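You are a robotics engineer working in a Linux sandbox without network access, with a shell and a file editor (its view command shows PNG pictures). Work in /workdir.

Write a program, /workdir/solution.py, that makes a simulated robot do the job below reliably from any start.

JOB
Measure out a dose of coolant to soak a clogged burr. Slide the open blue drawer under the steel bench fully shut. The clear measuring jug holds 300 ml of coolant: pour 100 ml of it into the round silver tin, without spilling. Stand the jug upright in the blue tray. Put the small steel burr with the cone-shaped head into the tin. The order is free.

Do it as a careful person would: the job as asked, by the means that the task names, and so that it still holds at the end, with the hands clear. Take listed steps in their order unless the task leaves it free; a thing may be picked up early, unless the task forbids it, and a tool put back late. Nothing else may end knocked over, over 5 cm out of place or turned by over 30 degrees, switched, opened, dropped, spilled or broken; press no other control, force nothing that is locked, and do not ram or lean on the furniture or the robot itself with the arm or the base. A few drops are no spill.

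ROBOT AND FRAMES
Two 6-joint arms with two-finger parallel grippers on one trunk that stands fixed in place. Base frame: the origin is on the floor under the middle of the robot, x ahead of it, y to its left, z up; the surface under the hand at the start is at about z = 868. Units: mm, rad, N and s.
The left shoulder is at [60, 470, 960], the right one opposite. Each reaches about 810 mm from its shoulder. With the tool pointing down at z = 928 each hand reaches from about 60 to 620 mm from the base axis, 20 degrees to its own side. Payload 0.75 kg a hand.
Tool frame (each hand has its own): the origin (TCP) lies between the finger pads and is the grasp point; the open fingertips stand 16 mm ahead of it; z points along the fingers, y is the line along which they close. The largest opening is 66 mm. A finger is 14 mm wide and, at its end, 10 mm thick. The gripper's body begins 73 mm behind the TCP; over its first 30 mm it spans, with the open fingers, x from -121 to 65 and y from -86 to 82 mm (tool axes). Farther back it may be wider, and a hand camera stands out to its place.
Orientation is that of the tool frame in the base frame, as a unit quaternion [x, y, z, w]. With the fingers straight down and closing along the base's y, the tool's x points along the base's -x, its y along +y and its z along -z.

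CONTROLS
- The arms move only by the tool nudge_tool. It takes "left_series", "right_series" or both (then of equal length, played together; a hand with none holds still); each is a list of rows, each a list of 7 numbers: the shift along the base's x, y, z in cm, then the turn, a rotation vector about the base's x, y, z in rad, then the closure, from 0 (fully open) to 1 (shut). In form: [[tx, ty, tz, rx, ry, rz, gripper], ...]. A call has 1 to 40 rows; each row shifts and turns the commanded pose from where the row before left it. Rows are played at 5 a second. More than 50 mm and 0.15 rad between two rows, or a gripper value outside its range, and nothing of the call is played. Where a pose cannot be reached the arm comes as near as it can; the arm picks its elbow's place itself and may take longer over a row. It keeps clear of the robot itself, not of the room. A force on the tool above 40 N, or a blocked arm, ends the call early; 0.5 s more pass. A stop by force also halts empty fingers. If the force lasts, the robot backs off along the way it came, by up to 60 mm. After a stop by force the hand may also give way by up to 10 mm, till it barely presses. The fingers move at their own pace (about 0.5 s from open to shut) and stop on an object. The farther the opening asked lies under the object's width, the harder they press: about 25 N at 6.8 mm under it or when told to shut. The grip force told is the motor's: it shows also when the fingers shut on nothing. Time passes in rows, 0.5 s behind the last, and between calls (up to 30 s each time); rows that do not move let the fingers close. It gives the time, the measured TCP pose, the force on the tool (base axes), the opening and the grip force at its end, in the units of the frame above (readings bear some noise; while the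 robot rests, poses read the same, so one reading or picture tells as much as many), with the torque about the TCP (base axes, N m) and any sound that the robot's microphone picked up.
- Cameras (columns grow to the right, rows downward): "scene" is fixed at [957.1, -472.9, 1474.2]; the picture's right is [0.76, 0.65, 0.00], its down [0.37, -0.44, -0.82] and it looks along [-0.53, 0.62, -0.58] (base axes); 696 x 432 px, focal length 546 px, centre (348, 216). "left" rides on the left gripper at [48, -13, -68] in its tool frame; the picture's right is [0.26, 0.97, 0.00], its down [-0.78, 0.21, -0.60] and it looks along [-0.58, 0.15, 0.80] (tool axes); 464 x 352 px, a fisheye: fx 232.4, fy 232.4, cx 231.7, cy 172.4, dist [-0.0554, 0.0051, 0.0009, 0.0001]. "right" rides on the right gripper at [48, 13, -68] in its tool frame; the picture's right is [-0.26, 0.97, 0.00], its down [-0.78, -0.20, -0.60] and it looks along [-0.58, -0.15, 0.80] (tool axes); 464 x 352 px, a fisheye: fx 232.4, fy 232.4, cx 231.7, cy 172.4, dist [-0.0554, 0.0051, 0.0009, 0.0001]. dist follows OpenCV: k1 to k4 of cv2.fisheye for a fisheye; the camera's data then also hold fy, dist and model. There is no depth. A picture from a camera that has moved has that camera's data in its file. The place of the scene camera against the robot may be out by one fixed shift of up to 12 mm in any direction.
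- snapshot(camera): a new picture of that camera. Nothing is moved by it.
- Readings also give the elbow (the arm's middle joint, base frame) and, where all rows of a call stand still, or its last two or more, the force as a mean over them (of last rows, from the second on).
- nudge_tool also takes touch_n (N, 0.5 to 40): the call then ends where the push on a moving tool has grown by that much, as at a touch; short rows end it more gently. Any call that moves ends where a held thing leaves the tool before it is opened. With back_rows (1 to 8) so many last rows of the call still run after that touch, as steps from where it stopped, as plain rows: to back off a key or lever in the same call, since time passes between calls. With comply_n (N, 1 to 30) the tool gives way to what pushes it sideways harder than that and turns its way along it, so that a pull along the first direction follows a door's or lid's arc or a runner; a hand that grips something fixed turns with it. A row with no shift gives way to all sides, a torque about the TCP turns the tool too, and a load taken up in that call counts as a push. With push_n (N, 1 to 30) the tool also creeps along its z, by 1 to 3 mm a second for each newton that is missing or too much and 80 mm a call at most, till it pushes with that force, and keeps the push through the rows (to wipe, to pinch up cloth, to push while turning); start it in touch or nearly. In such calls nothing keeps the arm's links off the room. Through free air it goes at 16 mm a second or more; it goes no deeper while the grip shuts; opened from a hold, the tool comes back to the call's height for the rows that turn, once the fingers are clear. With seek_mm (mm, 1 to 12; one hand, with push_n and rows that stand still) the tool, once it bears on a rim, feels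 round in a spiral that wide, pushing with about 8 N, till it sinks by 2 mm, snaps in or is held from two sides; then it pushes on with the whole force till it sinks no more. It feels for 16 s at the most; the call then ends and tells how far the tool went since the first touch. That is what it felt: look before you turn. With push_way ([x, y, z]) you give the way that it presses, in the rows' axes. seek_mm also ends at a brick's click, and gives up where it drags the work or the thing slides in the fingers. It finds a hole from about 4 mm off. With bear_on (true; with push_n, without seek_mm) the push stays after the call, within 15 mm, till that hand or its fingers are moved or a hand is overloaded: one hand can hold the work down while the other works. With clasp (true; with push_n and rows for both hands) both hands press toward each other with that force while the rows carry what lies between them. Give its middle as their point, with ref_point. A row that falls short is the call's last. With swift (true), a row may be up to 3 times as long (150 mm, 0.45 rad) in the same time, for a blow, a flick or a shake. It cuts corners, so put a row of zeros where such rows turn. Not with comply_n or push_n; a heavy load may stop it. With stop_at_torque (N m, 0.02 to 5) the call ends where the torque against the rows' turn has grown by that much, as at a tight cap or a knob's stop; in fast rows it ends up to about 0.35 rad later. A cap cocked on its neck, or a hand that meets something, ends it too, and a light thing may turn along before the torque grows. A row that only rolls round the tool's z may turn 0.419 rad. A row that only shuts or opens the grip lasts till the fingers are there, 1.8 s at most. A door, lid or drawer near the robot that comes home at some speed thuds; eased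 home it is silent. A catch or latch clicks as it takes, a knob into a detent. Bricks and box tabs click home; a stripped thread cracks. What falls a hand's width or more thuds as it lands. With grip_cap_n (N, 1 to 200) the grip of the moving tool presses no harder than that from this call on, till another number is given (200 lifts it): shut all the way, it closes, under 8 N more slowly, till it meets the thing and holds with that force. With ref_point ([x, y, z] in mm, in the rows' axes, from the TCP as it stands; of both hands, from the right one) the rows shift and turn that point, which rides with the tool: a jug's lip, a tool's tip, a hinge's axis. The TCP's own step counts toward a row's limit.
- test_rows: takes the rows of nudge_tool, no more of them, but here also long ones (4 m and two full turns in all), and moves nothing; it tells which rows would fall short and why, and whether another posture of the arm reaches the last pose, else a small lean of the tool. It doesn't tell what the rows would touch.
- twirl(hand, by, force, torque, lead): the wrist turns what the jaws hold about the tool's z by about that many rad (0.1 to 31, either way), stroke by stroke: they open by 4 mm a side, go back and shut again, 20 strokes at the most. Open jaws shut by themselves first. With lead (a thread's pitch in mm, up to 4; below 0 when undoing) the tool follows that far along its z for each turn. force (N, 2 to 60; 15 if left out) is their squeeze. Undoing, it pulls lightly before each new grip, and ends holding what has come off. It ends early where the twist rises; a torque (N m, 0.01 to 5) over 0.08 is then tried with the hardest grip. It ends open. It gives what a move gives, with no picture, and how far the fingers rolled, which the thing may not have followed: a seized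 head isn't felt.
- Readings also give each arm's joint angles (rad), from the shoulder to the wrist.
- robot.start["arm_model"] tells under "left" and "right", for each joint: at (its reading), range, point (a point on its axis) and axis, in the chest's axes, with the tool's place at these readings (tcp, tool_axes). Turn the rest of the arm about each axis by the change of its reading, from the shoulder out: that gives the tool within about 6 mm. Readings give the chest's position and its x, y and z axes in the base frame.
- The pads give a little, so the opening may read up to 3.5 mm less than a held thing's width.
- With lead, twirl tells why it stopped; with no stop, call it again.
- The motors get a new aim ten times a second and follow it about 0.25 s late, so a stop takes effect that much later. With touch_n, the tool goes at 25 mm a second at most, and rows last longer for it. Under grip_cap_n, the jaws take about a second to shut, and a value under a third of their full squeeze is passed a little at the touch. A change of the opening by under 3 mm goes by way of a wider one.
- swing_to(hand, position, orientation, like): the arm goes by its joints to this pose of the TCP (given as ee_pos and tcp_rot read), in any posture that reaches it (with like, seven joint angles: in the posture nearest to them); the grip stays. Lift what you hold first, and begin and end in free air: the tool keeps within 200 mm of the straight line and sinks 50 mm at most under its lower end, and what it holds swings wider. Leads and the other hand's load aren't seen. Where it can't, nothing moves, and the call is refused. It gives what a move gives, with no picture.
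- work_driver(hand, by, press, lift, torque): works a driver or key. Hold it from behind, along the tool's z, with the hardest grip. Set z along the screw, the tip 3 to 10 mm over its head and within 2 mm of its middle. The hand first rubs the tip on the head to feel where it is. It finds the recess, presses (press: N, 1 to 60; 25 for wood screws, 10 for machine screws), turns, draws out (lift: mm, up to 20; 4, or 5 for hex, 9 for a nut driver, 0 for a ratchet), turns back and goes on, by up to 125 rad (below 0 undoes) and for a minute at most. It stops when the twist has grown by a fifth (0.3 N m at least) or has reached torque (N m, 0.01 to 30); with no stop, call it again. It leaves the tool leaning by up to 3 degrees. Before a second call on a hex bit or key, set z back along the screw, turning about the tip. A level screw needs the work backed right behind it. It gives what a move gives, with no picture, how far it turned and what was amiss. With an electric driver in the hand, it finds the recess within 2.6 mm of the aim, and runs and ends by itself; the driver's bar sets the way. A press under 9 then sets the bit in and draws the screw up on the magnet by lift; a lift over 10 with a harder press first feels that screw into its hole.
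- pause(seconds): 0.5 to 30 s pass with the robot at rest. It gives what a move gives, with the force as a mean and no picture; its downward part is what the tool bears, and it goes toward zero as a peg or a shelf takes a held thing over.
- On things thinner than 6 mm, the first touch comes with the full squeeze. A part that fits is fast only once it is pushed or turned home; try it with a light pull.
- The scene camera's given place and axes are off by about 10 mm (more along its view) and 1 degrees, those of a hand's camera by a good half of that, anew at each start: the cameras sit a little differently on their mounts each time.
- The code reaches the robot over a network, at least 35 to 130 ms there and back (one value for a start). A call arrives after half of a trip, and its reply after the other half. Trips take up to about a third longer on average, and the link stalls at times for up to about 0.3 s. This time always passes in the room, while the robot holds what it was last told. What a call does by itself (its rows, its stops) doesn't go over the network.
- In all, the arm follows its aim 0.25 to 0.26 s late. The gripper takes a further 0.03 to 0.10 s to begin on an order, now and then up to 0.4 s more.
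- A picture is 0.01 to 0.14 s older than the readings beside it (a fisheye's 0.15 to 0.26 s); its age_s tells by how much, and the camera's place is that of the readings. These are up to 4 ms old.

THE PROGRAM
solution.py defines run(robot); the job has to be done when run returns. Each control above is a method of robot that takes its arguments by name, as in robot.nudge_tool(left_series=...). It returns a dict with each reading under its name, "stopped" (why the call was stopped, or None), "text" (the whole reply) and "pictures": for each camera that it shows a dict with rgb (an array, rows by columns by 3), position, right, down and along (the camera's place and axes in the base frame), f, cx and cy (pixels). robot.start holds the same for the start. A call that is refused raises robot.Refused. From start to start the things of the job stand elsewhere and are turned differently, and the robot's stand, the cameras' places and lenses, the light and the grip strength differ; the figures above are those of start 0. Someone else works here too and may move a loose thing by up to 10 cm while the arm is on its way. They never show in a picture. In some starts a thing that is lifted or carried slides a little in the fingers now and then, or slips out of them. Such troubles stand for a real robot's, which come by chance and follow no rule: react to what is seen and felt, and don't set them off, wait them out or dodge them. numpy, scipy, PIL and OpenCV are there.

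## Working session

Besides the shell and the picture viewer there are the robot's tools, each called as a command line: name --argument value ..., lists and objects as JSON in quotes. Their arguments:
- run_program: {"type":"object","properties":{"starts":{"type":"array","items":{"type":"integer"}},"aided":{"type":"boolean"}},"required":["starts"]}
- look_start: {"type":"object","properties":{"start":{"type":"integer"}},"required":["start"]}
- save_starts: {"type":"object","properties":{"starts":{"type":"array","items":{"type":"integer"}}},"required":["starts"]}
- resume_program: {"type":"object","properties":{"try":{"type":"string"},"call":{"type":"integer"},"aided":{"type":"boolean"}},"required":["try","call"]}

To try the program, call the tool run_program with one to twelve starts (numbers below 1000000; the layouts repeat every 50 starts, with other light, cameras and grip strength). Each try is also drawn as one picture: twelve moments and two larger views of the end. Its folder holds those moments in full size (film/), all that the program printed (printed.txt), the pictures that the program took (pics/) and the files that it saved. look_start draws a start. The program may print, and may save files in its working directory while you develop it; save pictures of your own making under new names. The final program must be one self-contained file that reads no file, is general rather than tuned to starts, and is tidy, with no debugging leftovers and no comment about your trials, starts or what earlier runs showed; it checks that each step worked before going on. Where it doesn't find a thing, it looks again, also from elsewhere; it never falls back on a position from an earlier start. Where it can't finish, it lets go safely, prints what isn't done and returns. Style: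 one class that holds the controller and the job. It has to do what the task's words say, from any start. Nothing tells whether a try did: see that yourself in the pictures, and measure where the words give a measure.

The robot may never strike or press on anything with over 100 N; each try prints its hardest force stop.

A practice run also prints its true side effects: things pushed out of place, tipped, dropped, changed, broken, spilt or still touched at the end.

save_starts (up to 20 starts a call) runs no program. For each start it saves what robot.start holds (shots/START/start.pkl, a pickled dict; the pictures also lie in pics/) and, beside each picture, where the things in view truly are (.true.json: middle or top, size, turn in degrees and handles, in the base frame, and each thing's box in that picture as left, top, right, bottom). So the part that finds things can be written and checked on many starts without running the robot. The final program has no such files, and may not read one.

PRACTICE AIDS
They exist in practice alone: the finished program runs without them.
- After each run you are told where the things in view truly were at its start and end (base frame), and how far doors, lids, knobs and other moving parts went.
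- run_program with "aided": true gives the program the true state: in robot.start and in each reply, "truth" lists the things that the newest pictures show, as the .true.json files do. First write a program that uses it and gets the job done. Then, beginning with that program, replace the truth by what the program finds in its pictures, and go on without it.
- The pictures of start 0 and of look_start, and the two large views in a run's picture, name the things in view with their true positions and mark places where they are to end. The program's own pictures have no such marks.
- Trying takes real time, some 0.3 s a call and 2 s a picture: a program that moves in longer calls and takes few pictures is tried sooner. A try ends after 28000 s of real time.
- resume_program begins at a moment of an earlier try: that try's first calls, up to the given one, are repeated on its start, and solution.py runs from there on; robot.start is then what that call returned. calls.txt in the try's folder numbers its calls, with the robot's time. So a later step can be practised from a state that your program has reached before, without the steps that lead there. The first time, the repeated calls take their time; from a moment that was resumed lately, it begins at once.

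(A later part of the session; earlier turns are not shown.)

```bash
cd /workdir; cat src/a_base.py src/b_shapes.py src/c_vision.py
```

```text
"""Shut the drawer, put the burr into the tin, pour 100 ml of coolant, stand the jug in the tray."""
from collections import namedtuple
from itertools import product

import cv2
import numpy as np
from scipy.spatial.distance import cdist
from scipy.spatial.transform import Rotation

rad = np.radians
UP = np.array([0.0, 0.0, 1.0])
HANDS = ("left", "right")
OTHER = {"left": "right", "right": "left"}
BENCH = 880.0
DRAWER_TOP = 835
TIN_BORE, TIN_DEPTH = 41.5, 47.7
TRAY_FLOOR = 4.0
FULL, DOSE = 300.0, 100.0
PLATE = (175.0, 835.0)      # front edge and top of the plate that the arms stand on


# ---------------------------------------------------------------- rotations

def turn(vector):
    return cv2.Rodrigues(np.asarray(vector, float))[0]


def turn_of(matrix):
    return Rotation.from_matrix(matrix).as_rotvec()


def about_y(a):
    c, s = np.cos(a), np.sin(a)
    return np.array([[c, 0, s], [0, 1, 0], [-s, 0, c]])


def about_z(a):
    c, s = np.cos(a), np.sin(a)
    return np.array([[c, -s, 0], [s, c, 0], [0, 0, 1]])


def heading(a):
    return np.array([np.cos(a), np.sin(a), 0.0])


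def bearing(v):
    return np.arctan2(v[1], v[0])


def wrap(a):
    return (a + np.pi) % (2 * np.pi) - np.pi


def unit(v):
    return v / (np.linalg.norm(v, axis=-1, keepdims=True) + 1e-9)


def tool_axes(azimuth, lean, roll=0.0):
    """Tool frame whose fingers lean from straight down toward an azimuth."""
    return about_z(azimuth) @ about_y(np.pi - lean) @ about_z(roll)


def compose(a, b):
    """The pose b, given in the frame of the pose a, in the base frame. A pose is (position, axes)."""
    return a[0] + a[1] @ b[0], a[1] @ b[1]


def invert(a):
    return -a[0] @ a[1], a[1].T


def shifted(pose, by):
    return pose[0] + by, pose[1]


def blend(a, b, t):
    """The pose at the share t of the way between two poses."""
    return a[0] + (b[0] - a[0]) * t, turn(turn_of(b[1] @ a[1].T) * t) @ a[1]


# ---------------------------------------------------------------- the arms

SHOULDER = {"left": np.array([60.0, 470.0, 960.0]), "right": np.array([60.0, -470.0, 960.0])}
SENSE = {"left": -1, "right": 1}
UPPER_ARM = np.array([59.6, 0.0, 300.0])
FOREARM, HAND = 300.0, 199.8
LOW = rad([-80, -70, 24, -150, 9, -170])        # the working range, inside the joints' own
HIGH = rad([110, 66, 150, 150, 122, 170])
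OFFSET_SPREAD = rad([1.3, 1.3, 1.5, 2.5, 1.8, 2.5])
TILT_NOISE = {"tin": rad(2.5), "jug": rad(1.5)}
SLOT = {"left": slice(0, 6), "right": slice(6, 12), "tin": slice(12, 14), "jug": slice(14, 16)}


def chain(hand, q):
    """Joint axes, a point on each of them, and the tool's pose."""
    s = SENSE[hand]
    waist = about_z(s * q[0])
    upper = waist @ about_y(q[1])
    fore = upper @ about_y(q[2])
    rolled = fore @ about_z(s * q[3])
    axes = rolled @ about_y(q[4]) @ about_z(s * q[5])
    elbow = SHOULDER[hand] + upper @ UPPER_ARM
    wrist = elbow + FOREARM * fore[:, 2]
    lines = np.array([s * UP, waist[:, 1], waist[:, 1], s * fore[:, 2], rolled[:, 1], s * axes[:, 2]])
    points = np.array([SHOULDER[hand], SHOULDER[hand], elbow, wrist, wrist, wrist])
    return lines, points, (wrist + HAND * axes[:, 2], axes)


def forward(hand, q):
    return chain(hand, q)[2]


def inverse(hand, pose):
    """Joint angles for a pose, with the elbow up and the wrist bent down; None if there are none."""
    position, axes = pose
    s = SENSE[hand]
    w = position - HAND * axes[:, 2] - SHOULDER[hand]
    upper, kink = np.linalg.norm(UPPER_ARM), np.arctan2(UPPER_ARM[0], UPPER_ARM[2])
    cosine = (w @ w - upper ** 2 - FOREARM ** 2) / (2 * upper * FOREARM)
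    if abs(cosine) > 1:
        return None
    bend, waist = np.arccos(cosine), bearing(w)
    lift = (np.arctan2(np.hypot(w[0], w[1]), w[2]) - kink
            - np.arctan2(FOREARM * np.sin(bend), upper + FOREARM * cosine))
    m = (about_z(waist) @ about_y(lift + bend + kink)).T @ axes
    q = np.array([s * waist, lift, bend + kink, s * np.arctan2(m[1, 2], m[0, 2]),
                  np.arccos(np.clip(m[2, 2], -1, 1)), s * np.arctan2(m[2, 1], -m[2, 0])])
    return q if leeway(q) > 0 else None


def leeway(q):
    """The least angle that any joint has left, or -1 for a pose out of reach."""
    return -1.0 if q is None else np.minimum(q - LOW, HIGH - q).min()


def trace(hand, poses, q):
    """Joint angles along closely spaced poses, or None where the arm cannot follow them smoothly."""
    path = []
    for pose in poses:
        before, q = q, inverse(hand, pose)
        if q is None or np.abs(q - before).max() > 0.7:
            return None
        path.append(q)
    return path


def joint_line(a, b):
    return list(np.linspace(a, b, int(np.abs(b - a).max() / 0.08) + 2)[1:])


def straight(a, b, step=20.0, twist=0.12):
    count = int(max(np.linalg.norm(b[0] - a[0]) / step, np.linalg.norm(turn_of(b[1] @ a[1].T)) / twist)) + 1
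    return [blend(a, b, k / count) for k in range(1, count + 1)]


# ---------------------------------------------------------------- room to move, reckoned with balls (x, y, z, radius)

FINGER = np.array([[3, 2, 12, 4], [3, 5, 2, 7], [3, 8, -12, 11], [3, 11, -30, 16], [15, 13, -54, 16], [-9, 13, -54, 16]])
GRIPPER = np.array([*([3, y, -94, 32] for y in (-62, -31, 0, 31, 62)), [56, 0, -80, 22], [-85, 0, -118, 42],
                    [0, 0, -140, 45], [0, 0, -185, 45]])
JUG_BALLS = np.array([[0, 0, 40, 52], [0, 0, 100, 60], [-60, 0, 135, 14], [94, 0, 30, 12],
                      *([38 * np.cos(a), 38 * np.sin(a), 11, 11] for a in np.arange(8) * np.pi / 4)])


def placed(balls, pose):
    return np.column_stack([pose[0] + balls[:, :3] @ pose[1].T, balls[:, 3]])


def arm_balls(hand, q, opening):
    _, points, tool = chain(hand, q)
    finger = FINGER + [0, opening / 2, 0, 0]
    links = np.vstack([np.linspace(points[0], points[2], 5)[2:], np.linspace(points[2], points[3], 6)[1:]])
    return np.vstack([placed(np.vstack([finger, finger * [1, -1, 1, 1], GRIPPER]), tool),
                      np.column_stack([links, np.full(len(links), 45)])])


def gap(balls, *beyond):
    """The least gap between balls and a solid, from how far their middles lie beyond its faces."""
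    beyond = np.array(beyond)
    return (np.linalg.norm(np.maximum(beyond, 0), axis=0) + np.minimum(beyond.max(axis=0), 0) - balls[:, 3]).min()


def gap_to(balls, name, pose):
    x, y, z = ((balls[:, :3] - pose[0]) @ pose[1]).T
    if name == "tin":
        return gap(balls, np.hypot(x, y) - 45, z - 50)
    if name == "tray":
        return gap(balls, np.abs(x) - 200, np.abs(y) - 125, z - 40)
    if name == "jug":
        return min(gap(balls, np.hypot(x, y) - 48 - 0.085 * z, z - 145), gap(balls, np.abs(x - 13) - 87, np.abs(y) - 12, z - 145))
    return gap(balls, -x, z)


# ---------------------------------------------------------------- pictures

def blur(image, sigma):
    return cv2.GaussianBlur(image, (0, 0), sigma)


def make_view(picture):
    """A picture with its camera, its colour channels and a field that tells how its edges run."""
    level = np.log(blur(picture["rgb"].astype(np.float32), 0.7) + 25)
    light = level.mean(axis=2)
    green = blur(level[..., 1] - (level[..., 0] + level[..., 2]) / 2, 0.8)
    slope = sum(cv2.Scharr(c, -1, 1, 0, scale=1 / 32) ** 2 - cv2.Scharr(c, -1, 0, 1, scale=1 / 32) ** 2
                + 2j * cv2.Scharr(c, -1, 1, 0, scale=1 / 32) * cv2.Scharr(c, -1, 0, 1, scale=1 / 32)
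                for c in (light, 2.5 * green))
    edges = np.dstack([slope.real, slope.imag]).astype(np.float32)
    edges /= (2 * blur(np.abs(slope).astype(np.float32), 2.0) + 0.006 ** 2)[..., None]
    free = np.ones(light.shape, np.float32)
    if picture.get("model") == "fisheye":
        row, column = np.indices(light.shape)
        free[np.hypot(column - picture["cx"], row - picture["cy"]) > 0.97 * picture["f"]] = 0
    axes = Rotation.from_matrix([picture["right"], picture["down"], picture["along"]]).as_matrix()
    return dict(picture, eye=np.array(picture["position"], float), axes=axes, light=light, green=green,
                edges=edges, free=free)


def project(view, points):
    x, y, z = np.moveaxis((points - view["eye"]) @ view["axes"].T, -1, 0)
    if view.get("model") == "fisheye":
        r = np.hypot(x, y) + 1e-9
        angle = np.arctan2(r, z)
        scale = angle * np.polyval([*view["dist"][::-1], 1], angle ** 2) / r
    else:
        scale = 1 / np.maximum(z, 1)
    return np.stack([view["f"] * scale * x + view["cx"], view.get("fy", view["f"]) * scale * y + view["cy"]], -1)


def sample(image, pixels):
    """Values of an image at pixel positions; zero outside it."""
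    row = np.clip(pixels, -99, 9999).astype(np.float32).reshape(1, -1, 2)
    parts = [cv2.remap(image, row[:, k:k + 30000], None, cv2.INTER_LINEAR) for k in range(0, row.shape[1], 30000)]
    return np.hstack(parts).reshape(pixels.shape[:-1] + image.shape[2:])


def across(view, points, tangents):
    """Pixels of an outline's points, and the directions across the outline there."""
    pixels = project(view, points)
    along = unit(project(view, points + tangents) - pixels)
    return pixels, along[..., ::-1] * [1, -1]


def agreement(edges, pixels, normals):
    """How well the picture's edges run along an outline: about 1 on an edge, 0 off it."""
    field, (x, y) = sample(edges, pixels), np.moveaxis(normals, -1, 0)
    return field[..., 0] * (x * x - y * y) + field[..., 1] * 2 * x * y


def fit(view, outline, pose, spread, reaches=(6, 4, 3, 2, 1.5, 1.2)):
    """Pull a thing's outline onto the picture's edges; give its pose and how well it lies on them.

    outline(eye) gives points and tangents in the thing's frame; spread tells how far the pose may be
    out along and about the base axes.
    """
    position, axes = pose
    offsets = np.arange(-14, 14.1, 0.5)
    gone = np.zeros(6)
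    for reach in reaches:
        arms, tangents = (part @ axes.T for part in outline((view["eye"] - position) @ axes))
        pixels, normals = across(view, position + arms, tangents)
        profile = agreement(view["edges"], pixels[:, None] + offsets[:, None] * normals[:, None], normals[:, None])
        before, here, after = profile[:, :-2], profile[:, 1:-1], profile[:, 2:]
        merit = np.where((here > before) & (here >= after), here, 0) * np.exp(-0.5 * (offsets[1:-1] / reach) ** 2)
        rows, best = np.arange(len(arms)), merit.argmax(axis=1)
        a, b, c = before[rows, best], here[rows, best], after[rows, best]
        miss = offsets[1 + best] + 0.25 * (a - c) / np.minimum(a - 2 * b + c, -1e-6)
        strength = np.clip(merit[rows, best], 0, 1)
        pull = np.stack([((project(view, position + arms + d) - pixels) * normals).sum(1) for d in np.eye(3)], 1)
        jacobian, step = np.hstack([pull, np.cross(arms, pull)]), np.zeros(6)
        for tolerance in (reach, reach / 2, reach / 3):
            weight = 0.3 * strength / (1 + ((miss - jacobian @ step) / tolerance) ** 2)
            step = np.linalg.solve(jacobian.T * weight @ jacobian + np.diag(spread ** -2.0),
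                                   jacobian.T @ (weight * miss) - gone / spread ** 2)
        position, axes, gone = position + step[:3], turn(step[3:]) @ axes, gone + step
    return (position, axes), match(view, outline, (position, axes))


def match(view, outline, pose):
    """Mean agreement over the part of an outline that is in view; little in view counts against it."""
    arms, tangents = (part @ pose[1].T for part in outline((view["eye"] - pose[0]) @ pose[1]))
    pixels, normals = across(view, pose[0] + arms, tangents)
    return agreement(view["edges"], pixels, normals).sum() / max(sample(view["free"], pixels).sum(), 0.7 * len(arms))


def arc(radius, z, start=0.0, end=2 * np.pi, count=48):
    a = start + (end - start) * (np.arange(count) + 0.5) / count
    return (np.stack([radius * np.cos(a), radius * np.sin(a), np.full(count, z)], 1),
            np.stack([-np.sin(a), np.cos(a), 0 * a], 1))


def line(a, b, count):
    a, b = np.array(a, float), np.array(b, float)
    return a + np.outer((np.arange(count) + 0.5) / count, b - a), np.tile(unit(b - a), (count, 1))


def joined(parts):
    return np.vstack([p[0] for p in parts]), np.vstack([p[1] for p in parts])
```

```bash
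cd /workdir; cat src/d_outlines.py src/e_find.py src/f_grips.py
```

```text
# ---------------------------------------------------------------- outlines of the things

def finger_outline(eye=None):
    """Edges of the open fingers that the hand's camera sees, in the tool frame."""
    return joined([part for s in (1, -1) for part in (
        line([-1.2, 32.5 * s, 16], [-17.3, 36.8 * s, -29], 16), line([-1.2, 32.5 * s, 16], [8.4, 32.5 * s, 16], 6),
        line([8.4, 34.5 * s, 16], [14.6, 46.9 * s, -14], 16))])


def flanks(eye, foot, top, height, count):
    """The two sides and the near edge of the foot of a round vessel, where the eye sees them."""
    facing = bearing(eye)
    cosine = (foot + (top - foot) * eye[2] / height) / np.hypot(eye[0], eye[1])
    if cosine > 0.97:
        return []
    half = np.arccos(cosine)
    sides = [line(foot * heading(a), top * heading(a) + height * UP, count) for a in (facing - half, facing + half)]
    return sides + [arc(foot, 0, facing - half, facing + half, 14)]


def mount_error(view, tool):
    """How far a hand's camera sits from its given place, told by where it sees the open fingers."""
    points, tangents = (part @ tool[1].T for part in finger_outline())
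    shifts = np.mgrid[-16:17:2, -16:17:2, -33:34:3].reshape(3, -1).T @ view["axes"]
    score = agreement(blur(view["edges"], 2), *across(view, tool[0] + shifts[:, None] + points, tangents)).mean(1)
    seen, score = fit(view, finger_outline, (tool[0] + shifts[score.argmax()], tool[1]),
                      np.array([8, 8, 8, 0.01, 0.01, 0.01]), (4, 3, 2, 1.5, 1.2))
    return view["axes"] @ (tool[0] - seen[0]), score


def cover_fingers(view, tool, opening):
    """Leave the hand's own fingers out of its camera's view."""
    for s in (1, -1):
        corners = np.array([[-2.5, -1, 18], [10, -1, 18], [10, 4, 18], [17, 17, -14], [22, 42, -42], [8, 70, -66],
                            [-60, 40, -90], [-34, 6, -66]]) * [1, s, 1] + [0, s * opening / 2, 0]
        border = joined([line(a, b, 12) for a, b in zip(corners, np.roll(corners, -1, 0))])[0]
        cv2.fillPoly(view["free"], [project(view, tool[0] + border @ tool[1].T).round().astype(np.int32)], 0)
    view["edges"] *= view["free"][..., None]


def tin_outline(eye):
    return joined([arc(42, 49), *flanks(eye, 42.3, 42.3, 49, 8)])


def bore(level):
    return 46.8 + 0.089 * level


def level_of(volume):
    """How high so many ml stand in the upright jug."""
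    return (np.cbrt(bore(2.3) ** 3 + 3000 * 0.089 * volume / np.pi) - bore(0)) / 0.089


def jug_body(eye, level):
    """What shows of the jug however it is turned; level is the height of the coolant in it."""
    return joined([arc(bore(level), level), arc(59.1, 144, count=40), *flanks(eye, 47.2, 60.3, 144, 18)])


def handle_bar(eye):
    """The middle line of the handle, a bent bar of oval section at the jug's +x, its way, and its half width as seen."""
    knots = np.array([[68, 132], [80, 131.5], [90, 128], [95.8, 116], [95.6, 96], [94.7, 77], [94.2, 57], [93.2, 38]])
    r, z = (np.interp(np.arange(0, 7, 0.33), np.arange(8), column) for column in knots.T)
    middle = np.stack([r, 0 * r, z], 1)
    along = unit(np.gradient(middle, axis=0))
    side, face = unit(np.cross(along, eye - middle)), np.cross(along, [0, 1, 0])
    a, b = 5.6 * (side * face).sum(1), 11.5 * side[:, 1]
    return middle, along, (5.6 * a[:, None] * face + 11.5 * np.outer(b, [0, 1, 0])) / np.hypot(a, b)[:, None]


def jug_handle(eye):
    """The handle and the spout opposite."""
    middle, along, half = handle_bar(eye)
    angle = np.linspace(-0.5, 0.5, 14)
    radius = -59.1 - 10.3 * np.exp(-0.5 * (angle / 0.23) ** 2)
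    spout = np.stack([radius * np.cos(angle), radius * np.sin(angle), np.full(14, 144.5)], 1)
    return joined([(middle + half, along), (middle - half, along), (spout, unit(np.gradient(spout, axis=0)))])


def jug_outline(eye, level):
    points, tangents = jug_body(eye, level)
    plain = (points[:, 2] < 110) | (points[:, 0] > -50)
    return joined([(points[plain], tangents[plain]), jug_handle(eye)])


# ---------------------------------------------------------------- finding the things

def bench_grid(near, span, step):
    return np.mgrid[-span:span + 1:step, -span:span + 1:step, 0:1].reshape(3, -1).T + [near[0], near[1], BENCH]


def peaks(places, score, count, apart):
    """The best places that lie well apart."""
    found, score = [], score.copy()
    for _ in range(count):
        found.append(places[score.argmax()])
        score[np.linalg.norm(places - found[-1], axis=1) < apart] = -9
    return found


def ring_means(view, channel, places, radii, z):
    """Means of a channel on rings about each of many places."""
    means = []
    for radius in radii:
        pixels = project(view, places[:, None] + arc(radius, z, count=10)[0])
        free = sample(view["free"], pixels)
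        means.append((sample(view[channel], pixels) * free).sum(1) / (free.sum(1) + 0.01))
    return means


def find_round(view, outline, radius, z, near, span, prior):
    """The best fit of a vessel that stands on the bench and shows a circle of this radius at this height."""
    places = bench_grid(near, span, 5)
    points, tangents = arc(radius, z, count=28)
    score = agreement(blur(view["edges"], 1.5), *across(view, places[:, None] + points, tangents)).mean(1)
    starts = peaks(places, score + prior(places), 4, 25)

    def best_of(poses):
        fits = [fit(view, outline, pose, STANDING) for pose in poses]
        return max(((pose, score + prior(pose[0][None])[0]) for pose, score in fits), key=lambda f: f[1])

    foot, axes = best_of((place, np.eye(3)) for place in starts)[0]
    leans = [axes, np.eye(3), *(turn(0.06 * heading(a)) for a in np.arange(6) * np.pi / 3)]
    return best_of((foot + z * (axes[:, 2] - lean[:, 2]), lean) for lean in leans)


STANDING = np.array([20, 20, 10, 0.05, 0.05, 1e-3])
TURNS = rad(np.arange(0, 360, 2))
GOOD_FIT = {"tin": 0.62, "jug": 0.5}
SIDES = [(0, 55), (-60, 48), (60, 48), (-25, 68), (30, 38)]     # sides and heights to look from, in degrees


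def find_tin(view, near, span):
    def not_coolant(places):
        inner, outer = ring_means(view, "light", places, (30, 62), 50)
        return -np.clip(3 * (inner - outer), 0, 0.4)
    return find_round(view, tin_outline, 42, 49, near, span, not_coolant)


def find_jug(view, near, span, level):
    def greenish(places):
        inner, outer = ring_means(view, "green", places, (35, 85), level)
        return np.clip(15 * (inner - outer) - 0.3, -0.4, 0)
    return find_round(view, lambda eye: jug_body(eye, level), bore(level), level, near, span, greenish)


def turn_scores(view, pose):
    """For each of the jug's TURNS, how well the picture shows the handle there, by its edges and its green tint."""
    edges, scores = blur(view["edges"], 0.6), []
    for axes in (pose[1] @ about_z(a) for a in TURNS):
        eye = (view["eye"] - pose[0]) @ axes
        (points, tangents), (middle, _, half) = ([part @ axes.T for part in shape(eye)] for shape in (jug_handle, handle_bar))
        centre = project(view, pose[0] + middle)
        side = np.array([[[1]], [[-1]]]) * (project(view, pose[0] + middle + half) - centre)
        inner, outer = centre + 0.6 * side, centre + side + 2 * unit(side)
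        tint = (sample(view["green"], inner) - sample(view["green"], outer)) * (sample(view["free"], outer) > 0.9).all(0)
        band = (np.clip(tint / 0.008, -1, 1) * np.exp(-(tint / 0.06) ** 2)).min(axis=0)
        scores.append(agreement(edges, *across(view, pose[0] + points, tangents)).mean() + band.mean())
    return np.array(scores) - np.median(scores)


def find_burr(view, near, span, allowed):
    """The place on the bench that looks most like the burr's dark shape, and how much; its x points to the cone's tip."""
    places = bench_grid(near, span + 40, 2).reshape(span + 41, span + 41, 3)
    pixels = project(view, places + 5 * UP)
    dark = np.minimum(cv2.morphologyEx(sample(view["light"], pixels), cv2.MORPH_BLACKHAT, np.ones((11, 11))), 0.5)
    usable = allowed(places) & (np.abs(places - near)[..., :2].max(axis=2) <= span)
    usable &= cv2.blur(sample(view["free"], pixels), (25, 25)) > 0.85
    usable &= blur(np.abs(sample(view["green"] - np.median(view["green"]), pixels)), 2) < 0.1
    offsets, ray = bench_grid([0, 0], 36, 2).reshape(37, 37, 3), unit(view["eye"] - near)
    best = (None, 0.0)
    for axes in (about_z(a) for a in rad(np.arange(0, 180, 7.5))):
        x, y = offsets @ axes[:, 0], np.abs(offsets @ axes[:, 1])
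        radius = np.interp(x, [-27, -25, 6, 9, 25, 27], [-1, 3, 3, 5.5, 1, -1]) * np.hypot(1, ray @ axes[:, 1] / ray[2])
        shape = np.clip((radius - y) / 3 + 0.5, 0, 1) * (np.abs(x) < 27)
        window = (np.abs(x) < 35) * (y < 12) * np.where((np.abs(x) > 28) & (y < 5), 6.0, 1.0)
        window /= window.sum()
        shape -= (window * shape).sum()
        variance = np.maximum(cv2.filter2D(dark ** 2, -1, window) - cv2.filter2D(dark, -1, window) ** 2, 0)
        scale = usable / np.sqrt((window * shape ** 2).sum() * (variance + 0.03 ** 2))
        for halves in (0, 1):
            score = cv2.filter2D(dark, -1, np.rot90(window * shape, 2 * halves).copy()) * scale
            if score.max() > best[1]:
                best = ((places.reshape(-1, 3)[score.argmax()], axes @ about_z(halves * np.pi)), score.max())
    return best


def paint(view):
    """Masks of the tray's sky blue, of the drawers' violet blue, and of what is plainly neither."""
    r, g, b = np.moveaxis(np.log(blur(view["rgb"].astype(np.float32), 1.0) + 10), -1, 0)
    cast = view["light"] > np.percentile(view["light"], 60)
    cast &= np.abs(b - r) < 0.25
    g, b = g - np.median((g - r)[cast]), b - np.median((b - r)[cast])
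    blue, sky = b - r > 0.35, g - r > 0.25 * (b - r)
    plain = (b - r < 0.2) & (view["light"] > np.median(view["light"][cast]) - 0.45)
    return (view["free"] * mask for mask in (blue & sky, blue & ~sky, plain))


def find_tray(views):
    """Middle and turn of the rectangle that covers the most blue and the least bare bench."""
    places = bench_grid([600, 200], 600, 10).reshape(121, 121, 3)
    votes, seen = 0, 0
    for view in views:
        sky, _, plain = paint(view)
        pixels = project(view, places + 22 * UP)
        votes, seen = votes + sample(sky - plain, pixels), seen + sample(sky + plain, pixels)
    votes, offsets = votes / np.maximum(seen, 1), bench_grid([0, 0], 250, 10).reshape(51, 51, 3)
    best = (None, 0.0)
    for axes in (about_z(a) for a in rad(np.arange(0, 180, 3))):
        inside = np.clip(([210, 135] - np.abs(offsets @ axes)[..., :2]) / 10, 0, 1).prod(axis=2)
        cover = cv2.filter2D(votes, -1, inside / inside.sum(), borderType=cv2.BORDER_CONSTANT)
        if cover.max() > best[1]:
            best = ((places.reshape(-1, 3)[cover.argmax()], axes), cover.max())
    return best


def find_edge(view, y):
    """The x at which the bright bench top begins, near this y, and how plain the step is."""
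    xs = np.arange(200.0, 620.0)
    pixels = project(view, np.stack(np.broadcast_arrays(xs[:, None], y + np.arange(-250, 251, 10), BENCH), -1))
    light, free = sample(view["light"], pixels), sample(view["free"], pixels) > 0.9
    step = np.clip(light[6:] - light[:-6], -0.5, 0.5) * free[6:] * free[:-6]
    grey = (np.abs(sample(view["green"] - np.median(view["green"]), pixels)) < 0.04) * free
    bright = cv2.blur(((light > np.percentile(light[free], 70) - 0.25) * grey).astype(np.float32), (1, 41))
    score = (step[:-20] * bright[26:]).mean(axis=1)
    return xs[3 + score.argmax()], score.max()


def find_drawer(view):
    """The middle of the upper front edge of a drawer that stands open, and the share of its top that shows blue."""
    places = np.mgrid[100:601:2, -900:701:10, DRAWER_TOP:DRAWER_TOP + 1].reshape(3, 251, 161).transpose(1, 2, 0)
    _, violet, _ = paint(view)
    top = cv2.blur(sample(violet, project(view, places)), (43, 7), borderType=cv2.BORDER_CONSTANT)
    score = top - np.roll(top, -9, axis=0)
    return places.reshape(-1, 3)[score.argmax()] - [10, 0, 0], score.max()


def dose_in(view, tin):
    """The coolant in the tin in ml, from how far below the rim it meets the far wall."""
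    z, angles = np.arange(-4, 58, 0.25), bearing(tin[0] - view["eye"]) + rad(np.arange(-40, 41, 2))
    wall = np.stack(np.broadcast_arrays(TIN_BORE * np.cos(angles), TIN_BORE * np.sin(angles), z[:, None]), -1)
    grey = sample(view["rgb"].astype(np.float32).mean(axis=2), project(view, tin[0] + wall @ tin[1].T))
    rise = np.gradient(blur(np.median(grey, axis=1)[:, None], 3)[:, 0], z) / np.median(grey[(z > 35) & (z < 45)])

    def middle(weight):
        weight = np.maximum(weight - weight.max() / 2, 0) * (np.abs(z - z[weight.argmax()]) < 4)
        return z @ weight / weight.sum()

    fall = -rise * (z > 1) * (z < 45)
    if fall.max() < 0.035:
        return 0.0
    return max(0.0, TIN_DEPTH - middle(rise * (z > 45)) + middle(fall)) * np.pi * TIN_BORE ** 2 / 1000


# ---------------------------------------------------------------- ways to hold the jug, whose handle lies along its +x

Grip = namedtuple("Grip", "tool held opening widths")


def handle_grip(lean):
    """The fingers pinch the handle, and in shutting brace their tips against the wall."""
    axes = tool_axes(np.pi, rad(lean))
    tool = np.array([48, 0, 55]) - 16 * axes[:, 2], axes
    return Grip(tool, invert(shifted(tool, [8, 0, 0])), 66, (15, 30))


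def rim_grips(lean, depth, ahead):
    """One finger inside the wall and one outside, anywhere but at the handle or the spout."""
    grips = []
    for side in rad([*range(45, 146, 10), *range(-145, -44, 10)]):
        for way, roll in product((side + np.pi / 2, side - np.pi / 2), (0, np.pi)):
            axes = tool_axes(way, rad(lean), roll)
            tips = 55 * heading(side) + ahead * heading(way) + (145 - depth) * UP
            tool = tips - axes @ [3.5, 0, 16], axes
            grips.append(Grip(tool, invert(tool), 36, (0.5, 16)))
    return grips


HANDLE = handle_grip(50)
GRIPS = [[HANDLE], rim_grips(45, 33, 32), [handle_grip(60), *rim_grips(55, 18, 26)],
         [handle_grip(68), *rim_grips(60, 12, 26)]]        # firmest first; the later ones reach farther


def before(tool):
    """Where the hand waits and looks before it takes the jug."""
    return shifted(tool, -70 * tool[1][:, 2])


def pouring(tin, way, roll, tilt):
    """The jug's pose, tilted by so many degrees toward a way and rolled about its axis, with its lip over the tin."""
    axes = about_z(way + np.pi) @ about_y(-rad(tilt)) @ about_z(-roll)
    early = max(60 - tilt, 0)
    lip = tin - (6 + 0.8 * early) * heading(way) + (88 + 3 * early) * UP
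    return lip - axes @ [-68, -20 * roll, 144.5], axes
```

```bash
cd /workdir; cat src/m_motion.py src/n_looking.py
```

```text
class Job:
    """The controller of the two arms and their cameras, and the steps of the job."""

    def __init__(self, robot):
        self.robot = robot
        self.state = dict(robot.start)
        self.offset = {h: np.zeros(6) for h in HANDS}       # how far the joints stand from their readings
        self.doubt = np.diag([*OFFSET_SPREAD, *OFFSET_SPREAD, *[300.0] * 4]) ** 2
        self.grip = dict.fromkeys(HANDS, 0.0)
        self.aim = {h: self.joints(h) for h in HANDS}       # where the joints are meant to be
        self.sent = {h: self.pose(h) for h in HANDS}        # the pose last commanded
        self.bias = {h: np.zeros(6) for h in HANDS}         # learnt remainder of the joints' lag
        self.way = {h: np.zeros(6) for h in HANDS}          # direction in which each joint last moved
        self.held = dict.fromkeys(HANDS)                    # pose of the jug in the tool frame
        self.weight = dict.fromkeys(HANDS, 0.0)             # what a hand bears of the jug, in N
        self.mount = dict.fromkeys(HANDS)                   # error of a hand camera's given place
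        self.camera = {h: compose(invert(self.pose(h)), (view["eye"], view["axes"].T))
                       for h in HANDS for view in [make_view(robot.start["pictures"][h])]}
        self.where = {"bench": (np.array([280.0, 0, BENCH]), np.eye(3))}
        self.turns = 0                                      # evidence for each turn of the jug
        self.scene_shift = np.zeros(3)                      # how far off the fixed camera sees the tray
        self.poured = 0.0

    # ------------------------------------------------------------ moving the soft arms

    def call(self, control, **arguments):
        reply = getattr(self.robot, control)(**arguments)
        self.state.update(reply)
        return reply

    def joints(self, hand):
        return np.delete(self.state[hand + "_joint angles"], 2) + self.offset[hand]

    def pose(self, hand):
        q = self.joints(hand)
        read = np.array(self.state[hand + "_ee_pos"], float), Rotation.from_quat(self.state[hand + "_tcp_rot"]).as_matrix()
        return compose(forward(hand, q), compose(invert(forward(hand, q - self.offset[hand])), read))

    def width(self, hand):
        return self.state[hand + "_grip_width"]

    def lag(self, hand, q, way):
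        """How far each joint's command has to lead, against its offset, its friction and the weight of a load."""
        lines, points, tool = chain(hand, q)
        reach = np.linalg.norm((points[3] - points[0])[:2]) / 500
        friction = rad([0.15, 0.25 + 0.9 * reach, 0.5, 0.3, 0.35, 0.1])
        sag = rad([0, -1.1 * reach, 0, 0, 0, 0])
        if self.held[hand] is not None:
            jug = compose(tool, self.held[hand])
            torque = np.sum(np.cross(jug[0] + 40 * jug[1][:, 2] - points, -self.weight[hand] * UP) * lines, axis=1)
            sag = sag - torque / 1000 / [100, 200, 100, 25, 30, 15]
        return sag + friction * way - self.offset[hand]

    def play(self, hand, poses, **options):
        """Send commanded poses as rows; tell why the arm did not get there, if it did not."""
        rows = []
        for pose in poses:
            for step in straight(self.sent[hand], pose, 45, 0.14):
                shift, twist = step[0] - self.sent[hand][0], turn_of(step[1] @ self.sent[hand][1].T)
                rows.append([*(shift / 10).tolist(), *twist.tolist(), self.grip[hand]])
                self.sent[hand] = step
        for first in range(0, len(rows), 40):
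            reply = self.call("nudge_tool", **{hand + "_series": rows[first:first + 40]}, **options)
            if reply["stopped"] or "out of reach" in reply["text"]:
                return reply["stopped"] or "out of reach"
        return None

    def follow(self, hand, path, speed=100.0, learn=True):
        """Lead the joints through a list of angles, at a speed of the tool in mm/s."""
        start = self.joints(hand)
        knots = np.array([self.aim[hand], *path])
        poses = [forward(hand, q) for q in knots]
        length = np.cumsum([0] + [max(np.linalg.norm(b[0] - a[0]), 220 * np.abs(v - u).max(), 1e-3)
                                  for a, b, u, v in zip(poses, poses[1:], knots, knots[1:])])
        count = int(length[-1] / (0.2 * speed) * 1.25) + 1
        t = np.linspace(0, 1, count + 1)
        eased = length[-1] * (t - 0.1 * np.sin(2 * np.pi * t))
        dense = np.array([np.interp(eased, length, column) for column in knots.T]).T
        way, commands = self.way[hand], []
        for before, q in zip([start, *dense[1:]], dense[1:]):
            way = np.clip(way + (q - before) / rad(0.2), -1, 1)
            commands.append(q + self.bias[hand] + self.lag(hand, q, way))
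        stopped = self.play(hand, [forward(hand, q) for q in commands])
        self.aim[hand], self.way[hand] = knots[-1], way
        if stopped:
            self.resync(hand)
        elif learn:
            self.bias[hand] = self.bias[hand] + np.clip(knots[-1] - self.joints(hand), -0.03, 0.03)
        return stopped

    def settle(self, hand, tolerance=2.0, rounds=4):
        """Work off what the joints still lack of their aim."""
        for _ in range(rounds):
            (position, axes), (wanted, wanted_axes) = self.pose(hand), forward(hand, self.aim[hand])
            if max(np.linalg.norm(position - wanted), 120 * np.linalg.norm(turn_of(axes @ wanted_axes.T))) < tolerance:
                return
            self.follow(hand, [self.aim[hand]])

    def resync(self, hand):
        """Put the robot's commanded pose in step with ours, where the arm now stands."""
        self.aim[hand], self.bias[hand], self.way[hand] = self.joints(hand), np.zeros(6), np.zeros(6)
        command = self.aim[hand] + self.lag(hand, self.aim[hand], self.way[hand])
        self.sent[hand] = position, axes = forward(hand, command)
        self.call("swing_to", hand=hand, position=position.tolist(),
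                  orientation=Rotation.from_matrix(axes).as_quat().tolist(), like=np.insert(command, 2, 0).tolist())

    def move(self, hand, pose, speed=100.0, learn=True):
        """Move the tool along a straight line."""
        path = trace(hand, straight(forward(hand, self.aim[hand]), pose), self.aim[hand])
        if path is None:
            raise RuntimeError("a pose is out of the arm's reach")
        return self.follow(hand, path, speed, learn)

    def set_grip(self, hand, opening, **options):
        self.grip[hand] = float(np.clip(1 - opening / 66, 0, 1))
        self.play(hand, [self.sent[hand]] * 2, **options)

    def bear(self, hand, weight):
        """Take up a load or give it off, little by little, where the hand stands."""
        q, commands = self.aim[hand], []
        for share in np.linspace(self.weight[hand], weight, 6)[1:]:
            self.weight[hand] = share
            commands.append(forward(hand, q + self.bias[hand] + self.lag(hand, q, self.way[hand])))
        if self.play(hand, commands):
            self.resync(hand)

    # ------------------------------------------------------------ finding a free way

    def balls(self, hand, q, opening=None):
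        balls = arm_balls(hand, q, self.width(hand) if opening is None else opening)
        if self.held[hand] is None:
            return balls
        return np.vstack([balls, placed(JUG_BALLS, compose(forward(hand, q), self.held[hand]))])

    def clearance(self, hand, q, ignore=(), opening=None, other=None):
        """The least gap that an arm and its load leave to the things, the furniture and the other arm."""
        balls = self.balls(hand, q, opening)
        if self.held[hand] is not None or self.held[OTHER[hand]] is not None:
            ignore = (*ignore, "jug")
        gaps = [gap_to(balls, name, pose) for name, pose in self.where.items() if name not in ignore]
        gaps.append(gap(balls, balls[:, 0] - PLATE[0], balls[:, 2] - PLATE[1]))
        if "arm" not in ignore:
            other = self.balls(OTHER[hand], self.aim[OTHER[hand]] if other is None else other)
            gaps.append((cdist(balls[:, :3], other[:, :3]) - balls[:, 3:] - other[:, 3]).min() - 25)
        return min(gaps)

    def route(self, hand, goal):
        """A free path of the joints to a goal, over the things if need be; None if there is none."""
        start = self.aim[hand]
        room = min(30, self.clearance(hand, start) - 3, self.clearance(hand, goal) - 3)

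        def raised(q, rise):
            position, axes = forward(hand, q)
            lifts = (inverse(hand, (position + rise * (UP - inward * heading(SENSE[hand] * q[0])), axes))
                     for inward in (0, 0.5, 1))
            return next((lift for lift in lifts if lift is not None), q - [0, rise / 500, 0, 0, 0, 0])

        def upright(q):
            return self.held[hand] is None or compose(forward(hand, q), self.held[hand])[1][2, 2] > np.cos(rad(50))

        for rise in (0, 40, 90, 150, 220):
            a, b = raised(start, rise), raised(goal, rise)
            ways = [joint_line(a, b)]
            if self.held[hand] is not None:
                ways.insert(0, trace(hand, straight(forward(hand, a), forward(hand, b)), a))
            for way in filter(None, ways):
                path = joint_line(start, a) + way + joint_line(b, goal)
                if all(self.clearance(hand, q) > room and upright(q) for q in path):
                    return path
        return None

    def travel(self, hand, goal):
        """Go to these joint angles through free air."""
        for _ in range(3):
            path = self.route(hand, goal)
            if path is None:
                break
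            if not self.follow(hand, path, 200 if self.held[hand] is None else 90):
                return
        raise RuntimeError(f"the {hand} arm found no free way")

    def park(self, hand):
        self.travel(hand, inverse(hand, (SHOULDER[hand] + [250, SENSE[hand] * 20, 170], tool_axes(0, rad(20)))))

    # ------------------------------------------------------------ looking

    def look(self, camera):
        return self.mend(camera, self.call("snapshot", camera=camera)["pictures"][camera])

    def mend(self, camera, picture):
        """The view in a picture; that of a hand is put right for its camera's place and has the fingers left out."""
        view = make_view(picture)
        if camera in HANDS:
            tool = self.pose(camera)
            self.place_camera(camera, view)
            if self.mount[camera] is None and self.width(camera) > 65:
                error, score = mount_error(view, tool)
                self.mount[camera] = error if score > 0.75 else None
                self.place_camera(camera, view)
            cover_fingers(view, tool, self.width(camera))
        return view

    def place_camera(self, hand, view):
        eye, axes = compose(self.pose(hand), self.camera[hand])
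        view.update(eye=eye if self.mount[hand] is None else eye + axes @ self.mount[hand], axes=axes.T)

    def note(self, hand, view, name, seen):
        """Weigh a sighting of a standing vessel against its place and the joints' offsets, as a Kalman filter does."""
        lines, points, _ = chain(hand, self.joints(hand))
        middle = seen[0] + 45 * seen[1][:, 2]
        miss = np.r_[middle - self.where[name][0] - 45 * UP, np.cross(UP, seen[1][:, 2])[:2]]
        slope = np.zeros((5, 16))
        slope[:, SLOT[hand]] = -np.vstack([np.cross(lines, middle - points).T, lines.T[:2]])
        slope[:2, SLOT[name]] = np.eye(2)
        noise = np.diag([2.5, 2.5, 2.5, *[TILT_NOISE[name]] * 2]) ** 2
        noise[:3, :3] += 0.015 ** 2 * np.outer(middle - view["eye"], middle - view["eye"])
        for moved in (False, True):
            if moved:
                self.forget(name)
            weight = np.linalg.inv(slope @ self.doubt @ slope.T + noise)
            if miss @ weight @ miss < 22:
                break
        else:
            return False
        gain = self.doubt @ slope.T @ weight
        step, self.doubt = gain @ miss, self.doubt - gain @ slope @ self.doubt
        for h in HANDS:
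            self.offset[h], self.aim[h] = self.offset[h] + step[SLOT[h]], self.aim[h] + step[SLOT[h]]
        for vessel in TILT_NOISE.keys() & self.where.keys():
            self.where[vessel] = shifted(self.where[vessel], [*step[SLOT[vessel]], 0])
        self.place_camera(hand, view)
        return True

    def forget(self, name):
        """A vessel may have moved: only what is seen from now on counts."""
        self.doubt[SLOT[name]] = self.doubt[:, SLOT[name]] = 0
        self.doubt[SLOT[name], SLOT[name]] = 100 ** 2 * np.eye(2)
        if name == "jug":
            self.turns = 0

    def lookout(self, hand, target, azimuth, elevation, distance, other=None):
        """Joint angles from which a hand's camera sees a point so, clear of its fingers; None if there are none."""
        along = np.cos(elevation) * heading(azimuth) - np.sin(elevation) * UP
        right = heading(azimuth - np.pi / 2)
        axes = np.column_stack([right, np.cross(along, right), along])
        poses = (compose((target - distance * along, axes @ about_z(rad(roll)) @ turn([-0.25, 0, 0])),
                         invert(self.camera[hand])) for roll in range(0, 360, 20))
        choices = [q for q in (inverse(hand, pose) for pose in poses) if leeway(q) > 0.04]
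        choices.sort(key=lambda q: np.abs(q - self.aim[hand]).sum() - 6 * min(leeway(q), 0.3))
        return next((q for q in choices if self.clearance(hand, q, other=other) > 30), None)

    def view_of(self, hand, target, aside, elevation, distance, other=None):
        """Bring a hand's camera to look at a point about so, and look; aside counts from the arm's own direction."""
        for farther in range(0, 400, 40):
            for share, lower in ((1, 0), (0.6, 0), (1, 0.15), (0.3, 0.15), (0, 0.3)):
                q = self.lookout(hand, target, bearing(target - SHOULDER[hand]) + share * rad(aside),
                                 max(rad(elevation) - lower, rad(34)), distance + farther, other)
                if q is not None and self.route(hand, q) is not None:
                    self.travel(hand, q)
                    return self.look(hand)
        raise RuntimeError(f"the {hand} hand found no place to look from")

    def search(self, view, name, span):
        """A vessel's pose in a view, looked for around its known place or else all over the bench; None if it isn't there."""
        near, span = (self.where[name][0], span) if name in self.where else (np.array([560, -120, BENCH]), 330)
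        seen, score = find_tin(view, near, span) if name == "tin" else find_jug(view, near, span, level_of(FULL - self.poured))
        return seen if score > GOOD_FIT[name] else None

    def spot(self, hand, view, name):
        """Learn what a hand's view tells of a vessel; tell whether it shows the vessel."""
        seen = self.search(view, name, 30) or self.search(view, name, 130)
        if seen is None:
            return False
        if name not in self.where:
            self.where[name] = np.array([*seen[0][:2], BENCH]), np.eye(3)
            self.forget(name)
        scores = turn_scores(view, seen) if name == "jug" else None
        if not self.note(hand, view, name, seen):
            return False
        if name == "jug":
            self.turns = self.turns + scores
            self.where[name] = self.where[name][0], about_z(TURNS[self.turns.argmax()])
        return True

    def sure_of_turn(self):
        """Whether the evidence for the jug's best turn stands well above that for any other."""
        turns = self.turns + 0 * TURNS
        return turns.max() - turns[np.abs(wrap(TURNS - TURNS[turns.argmax()])) > 0.25].max() > 0.3

    def locate(self, hand, names, times=1):
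        """Look from one side after the other until each of these vessels has been seen so often."""
        seen = dict.fromkeys(names, 0)
        for count, (aside, elevation) in enumerate(SIDES * 2):
            known = [self.where[name][0] for name in names if name in self.where]
            target = np.mean(known, axis=0) if len(known) == len(names) else np.array([520, 200 * np.sin(2 * count) - 120, BENCH])
            view = self.view_of(hand, target + 50 * UP, aside, elevation, 290 + 20 * count)
            for name in names:
                seen[name] += self.spot(hand, view, name)
                if count == len(SIDES) - 1 and not seen[name]:
                    self.where.pop(name, None)
            if min(seen.values()) >= times and ("jug" not in names or self.sure_of_turn()):
                return
        raise RuntimeError("could not make out the " + " and the ".join(names))

    def tray_from_scene(self):
        """Where the fixed camera sees the tray, put right by what the hand's camera saw; None if it doesn't see it."""
        pose, score = find_tray([self.look("scene")])
        return shifted(pose, self.scene_shift) if score > 0.5 else None

    def locate_tray(self):
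        views = []
        for aside, elevation in SIDES:
            target = self.where["tray"][0] if "tray" in self.where else np.array([560, 280, BENCH])
            views.append(self.view_of("left", target, aside / 2, elevation + 10, 420))
            pose, score = find_tray(views)
            if score > 0.5:
                self.where["tray"] = pose
            if score > 0.85 and len(views) > 1:
                afar = self.tray_from_scene()
                if afar is not None:
                    self.scene_shift = self.scene_shift + pose[0] - afar[0]
                return
        raise RuntimeError("could not make out the tray")

    def survey(self):
        """Find the vessels and the tray, and learn from them how each arm truly stands."""
        views = {camera: self.mend(camera, picture) for camera, picture in self.robot.start["pictures"].items()}
        for name in ("jug", "tin"):
            seen = next(filter(None, (self.search(views[camera], name, 0) for camera in ("right", "scene", "left"))), None)
            if seen is not None:
                self.where[name] = np.array([*seen[0][:2], BENCH]), np.eye(3)
        tray, score = find_tray([views["scene"]])
        if score > 0.5:
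            self.where["tray"] = tray
        for hand in HANDS:
            self.resync(hand)
        for hand in ("right", "left"):
            self.park(OTHER[hand])
            self.locate(hand, ("jug", "tin"), 3)
        self.locate_tray()
```

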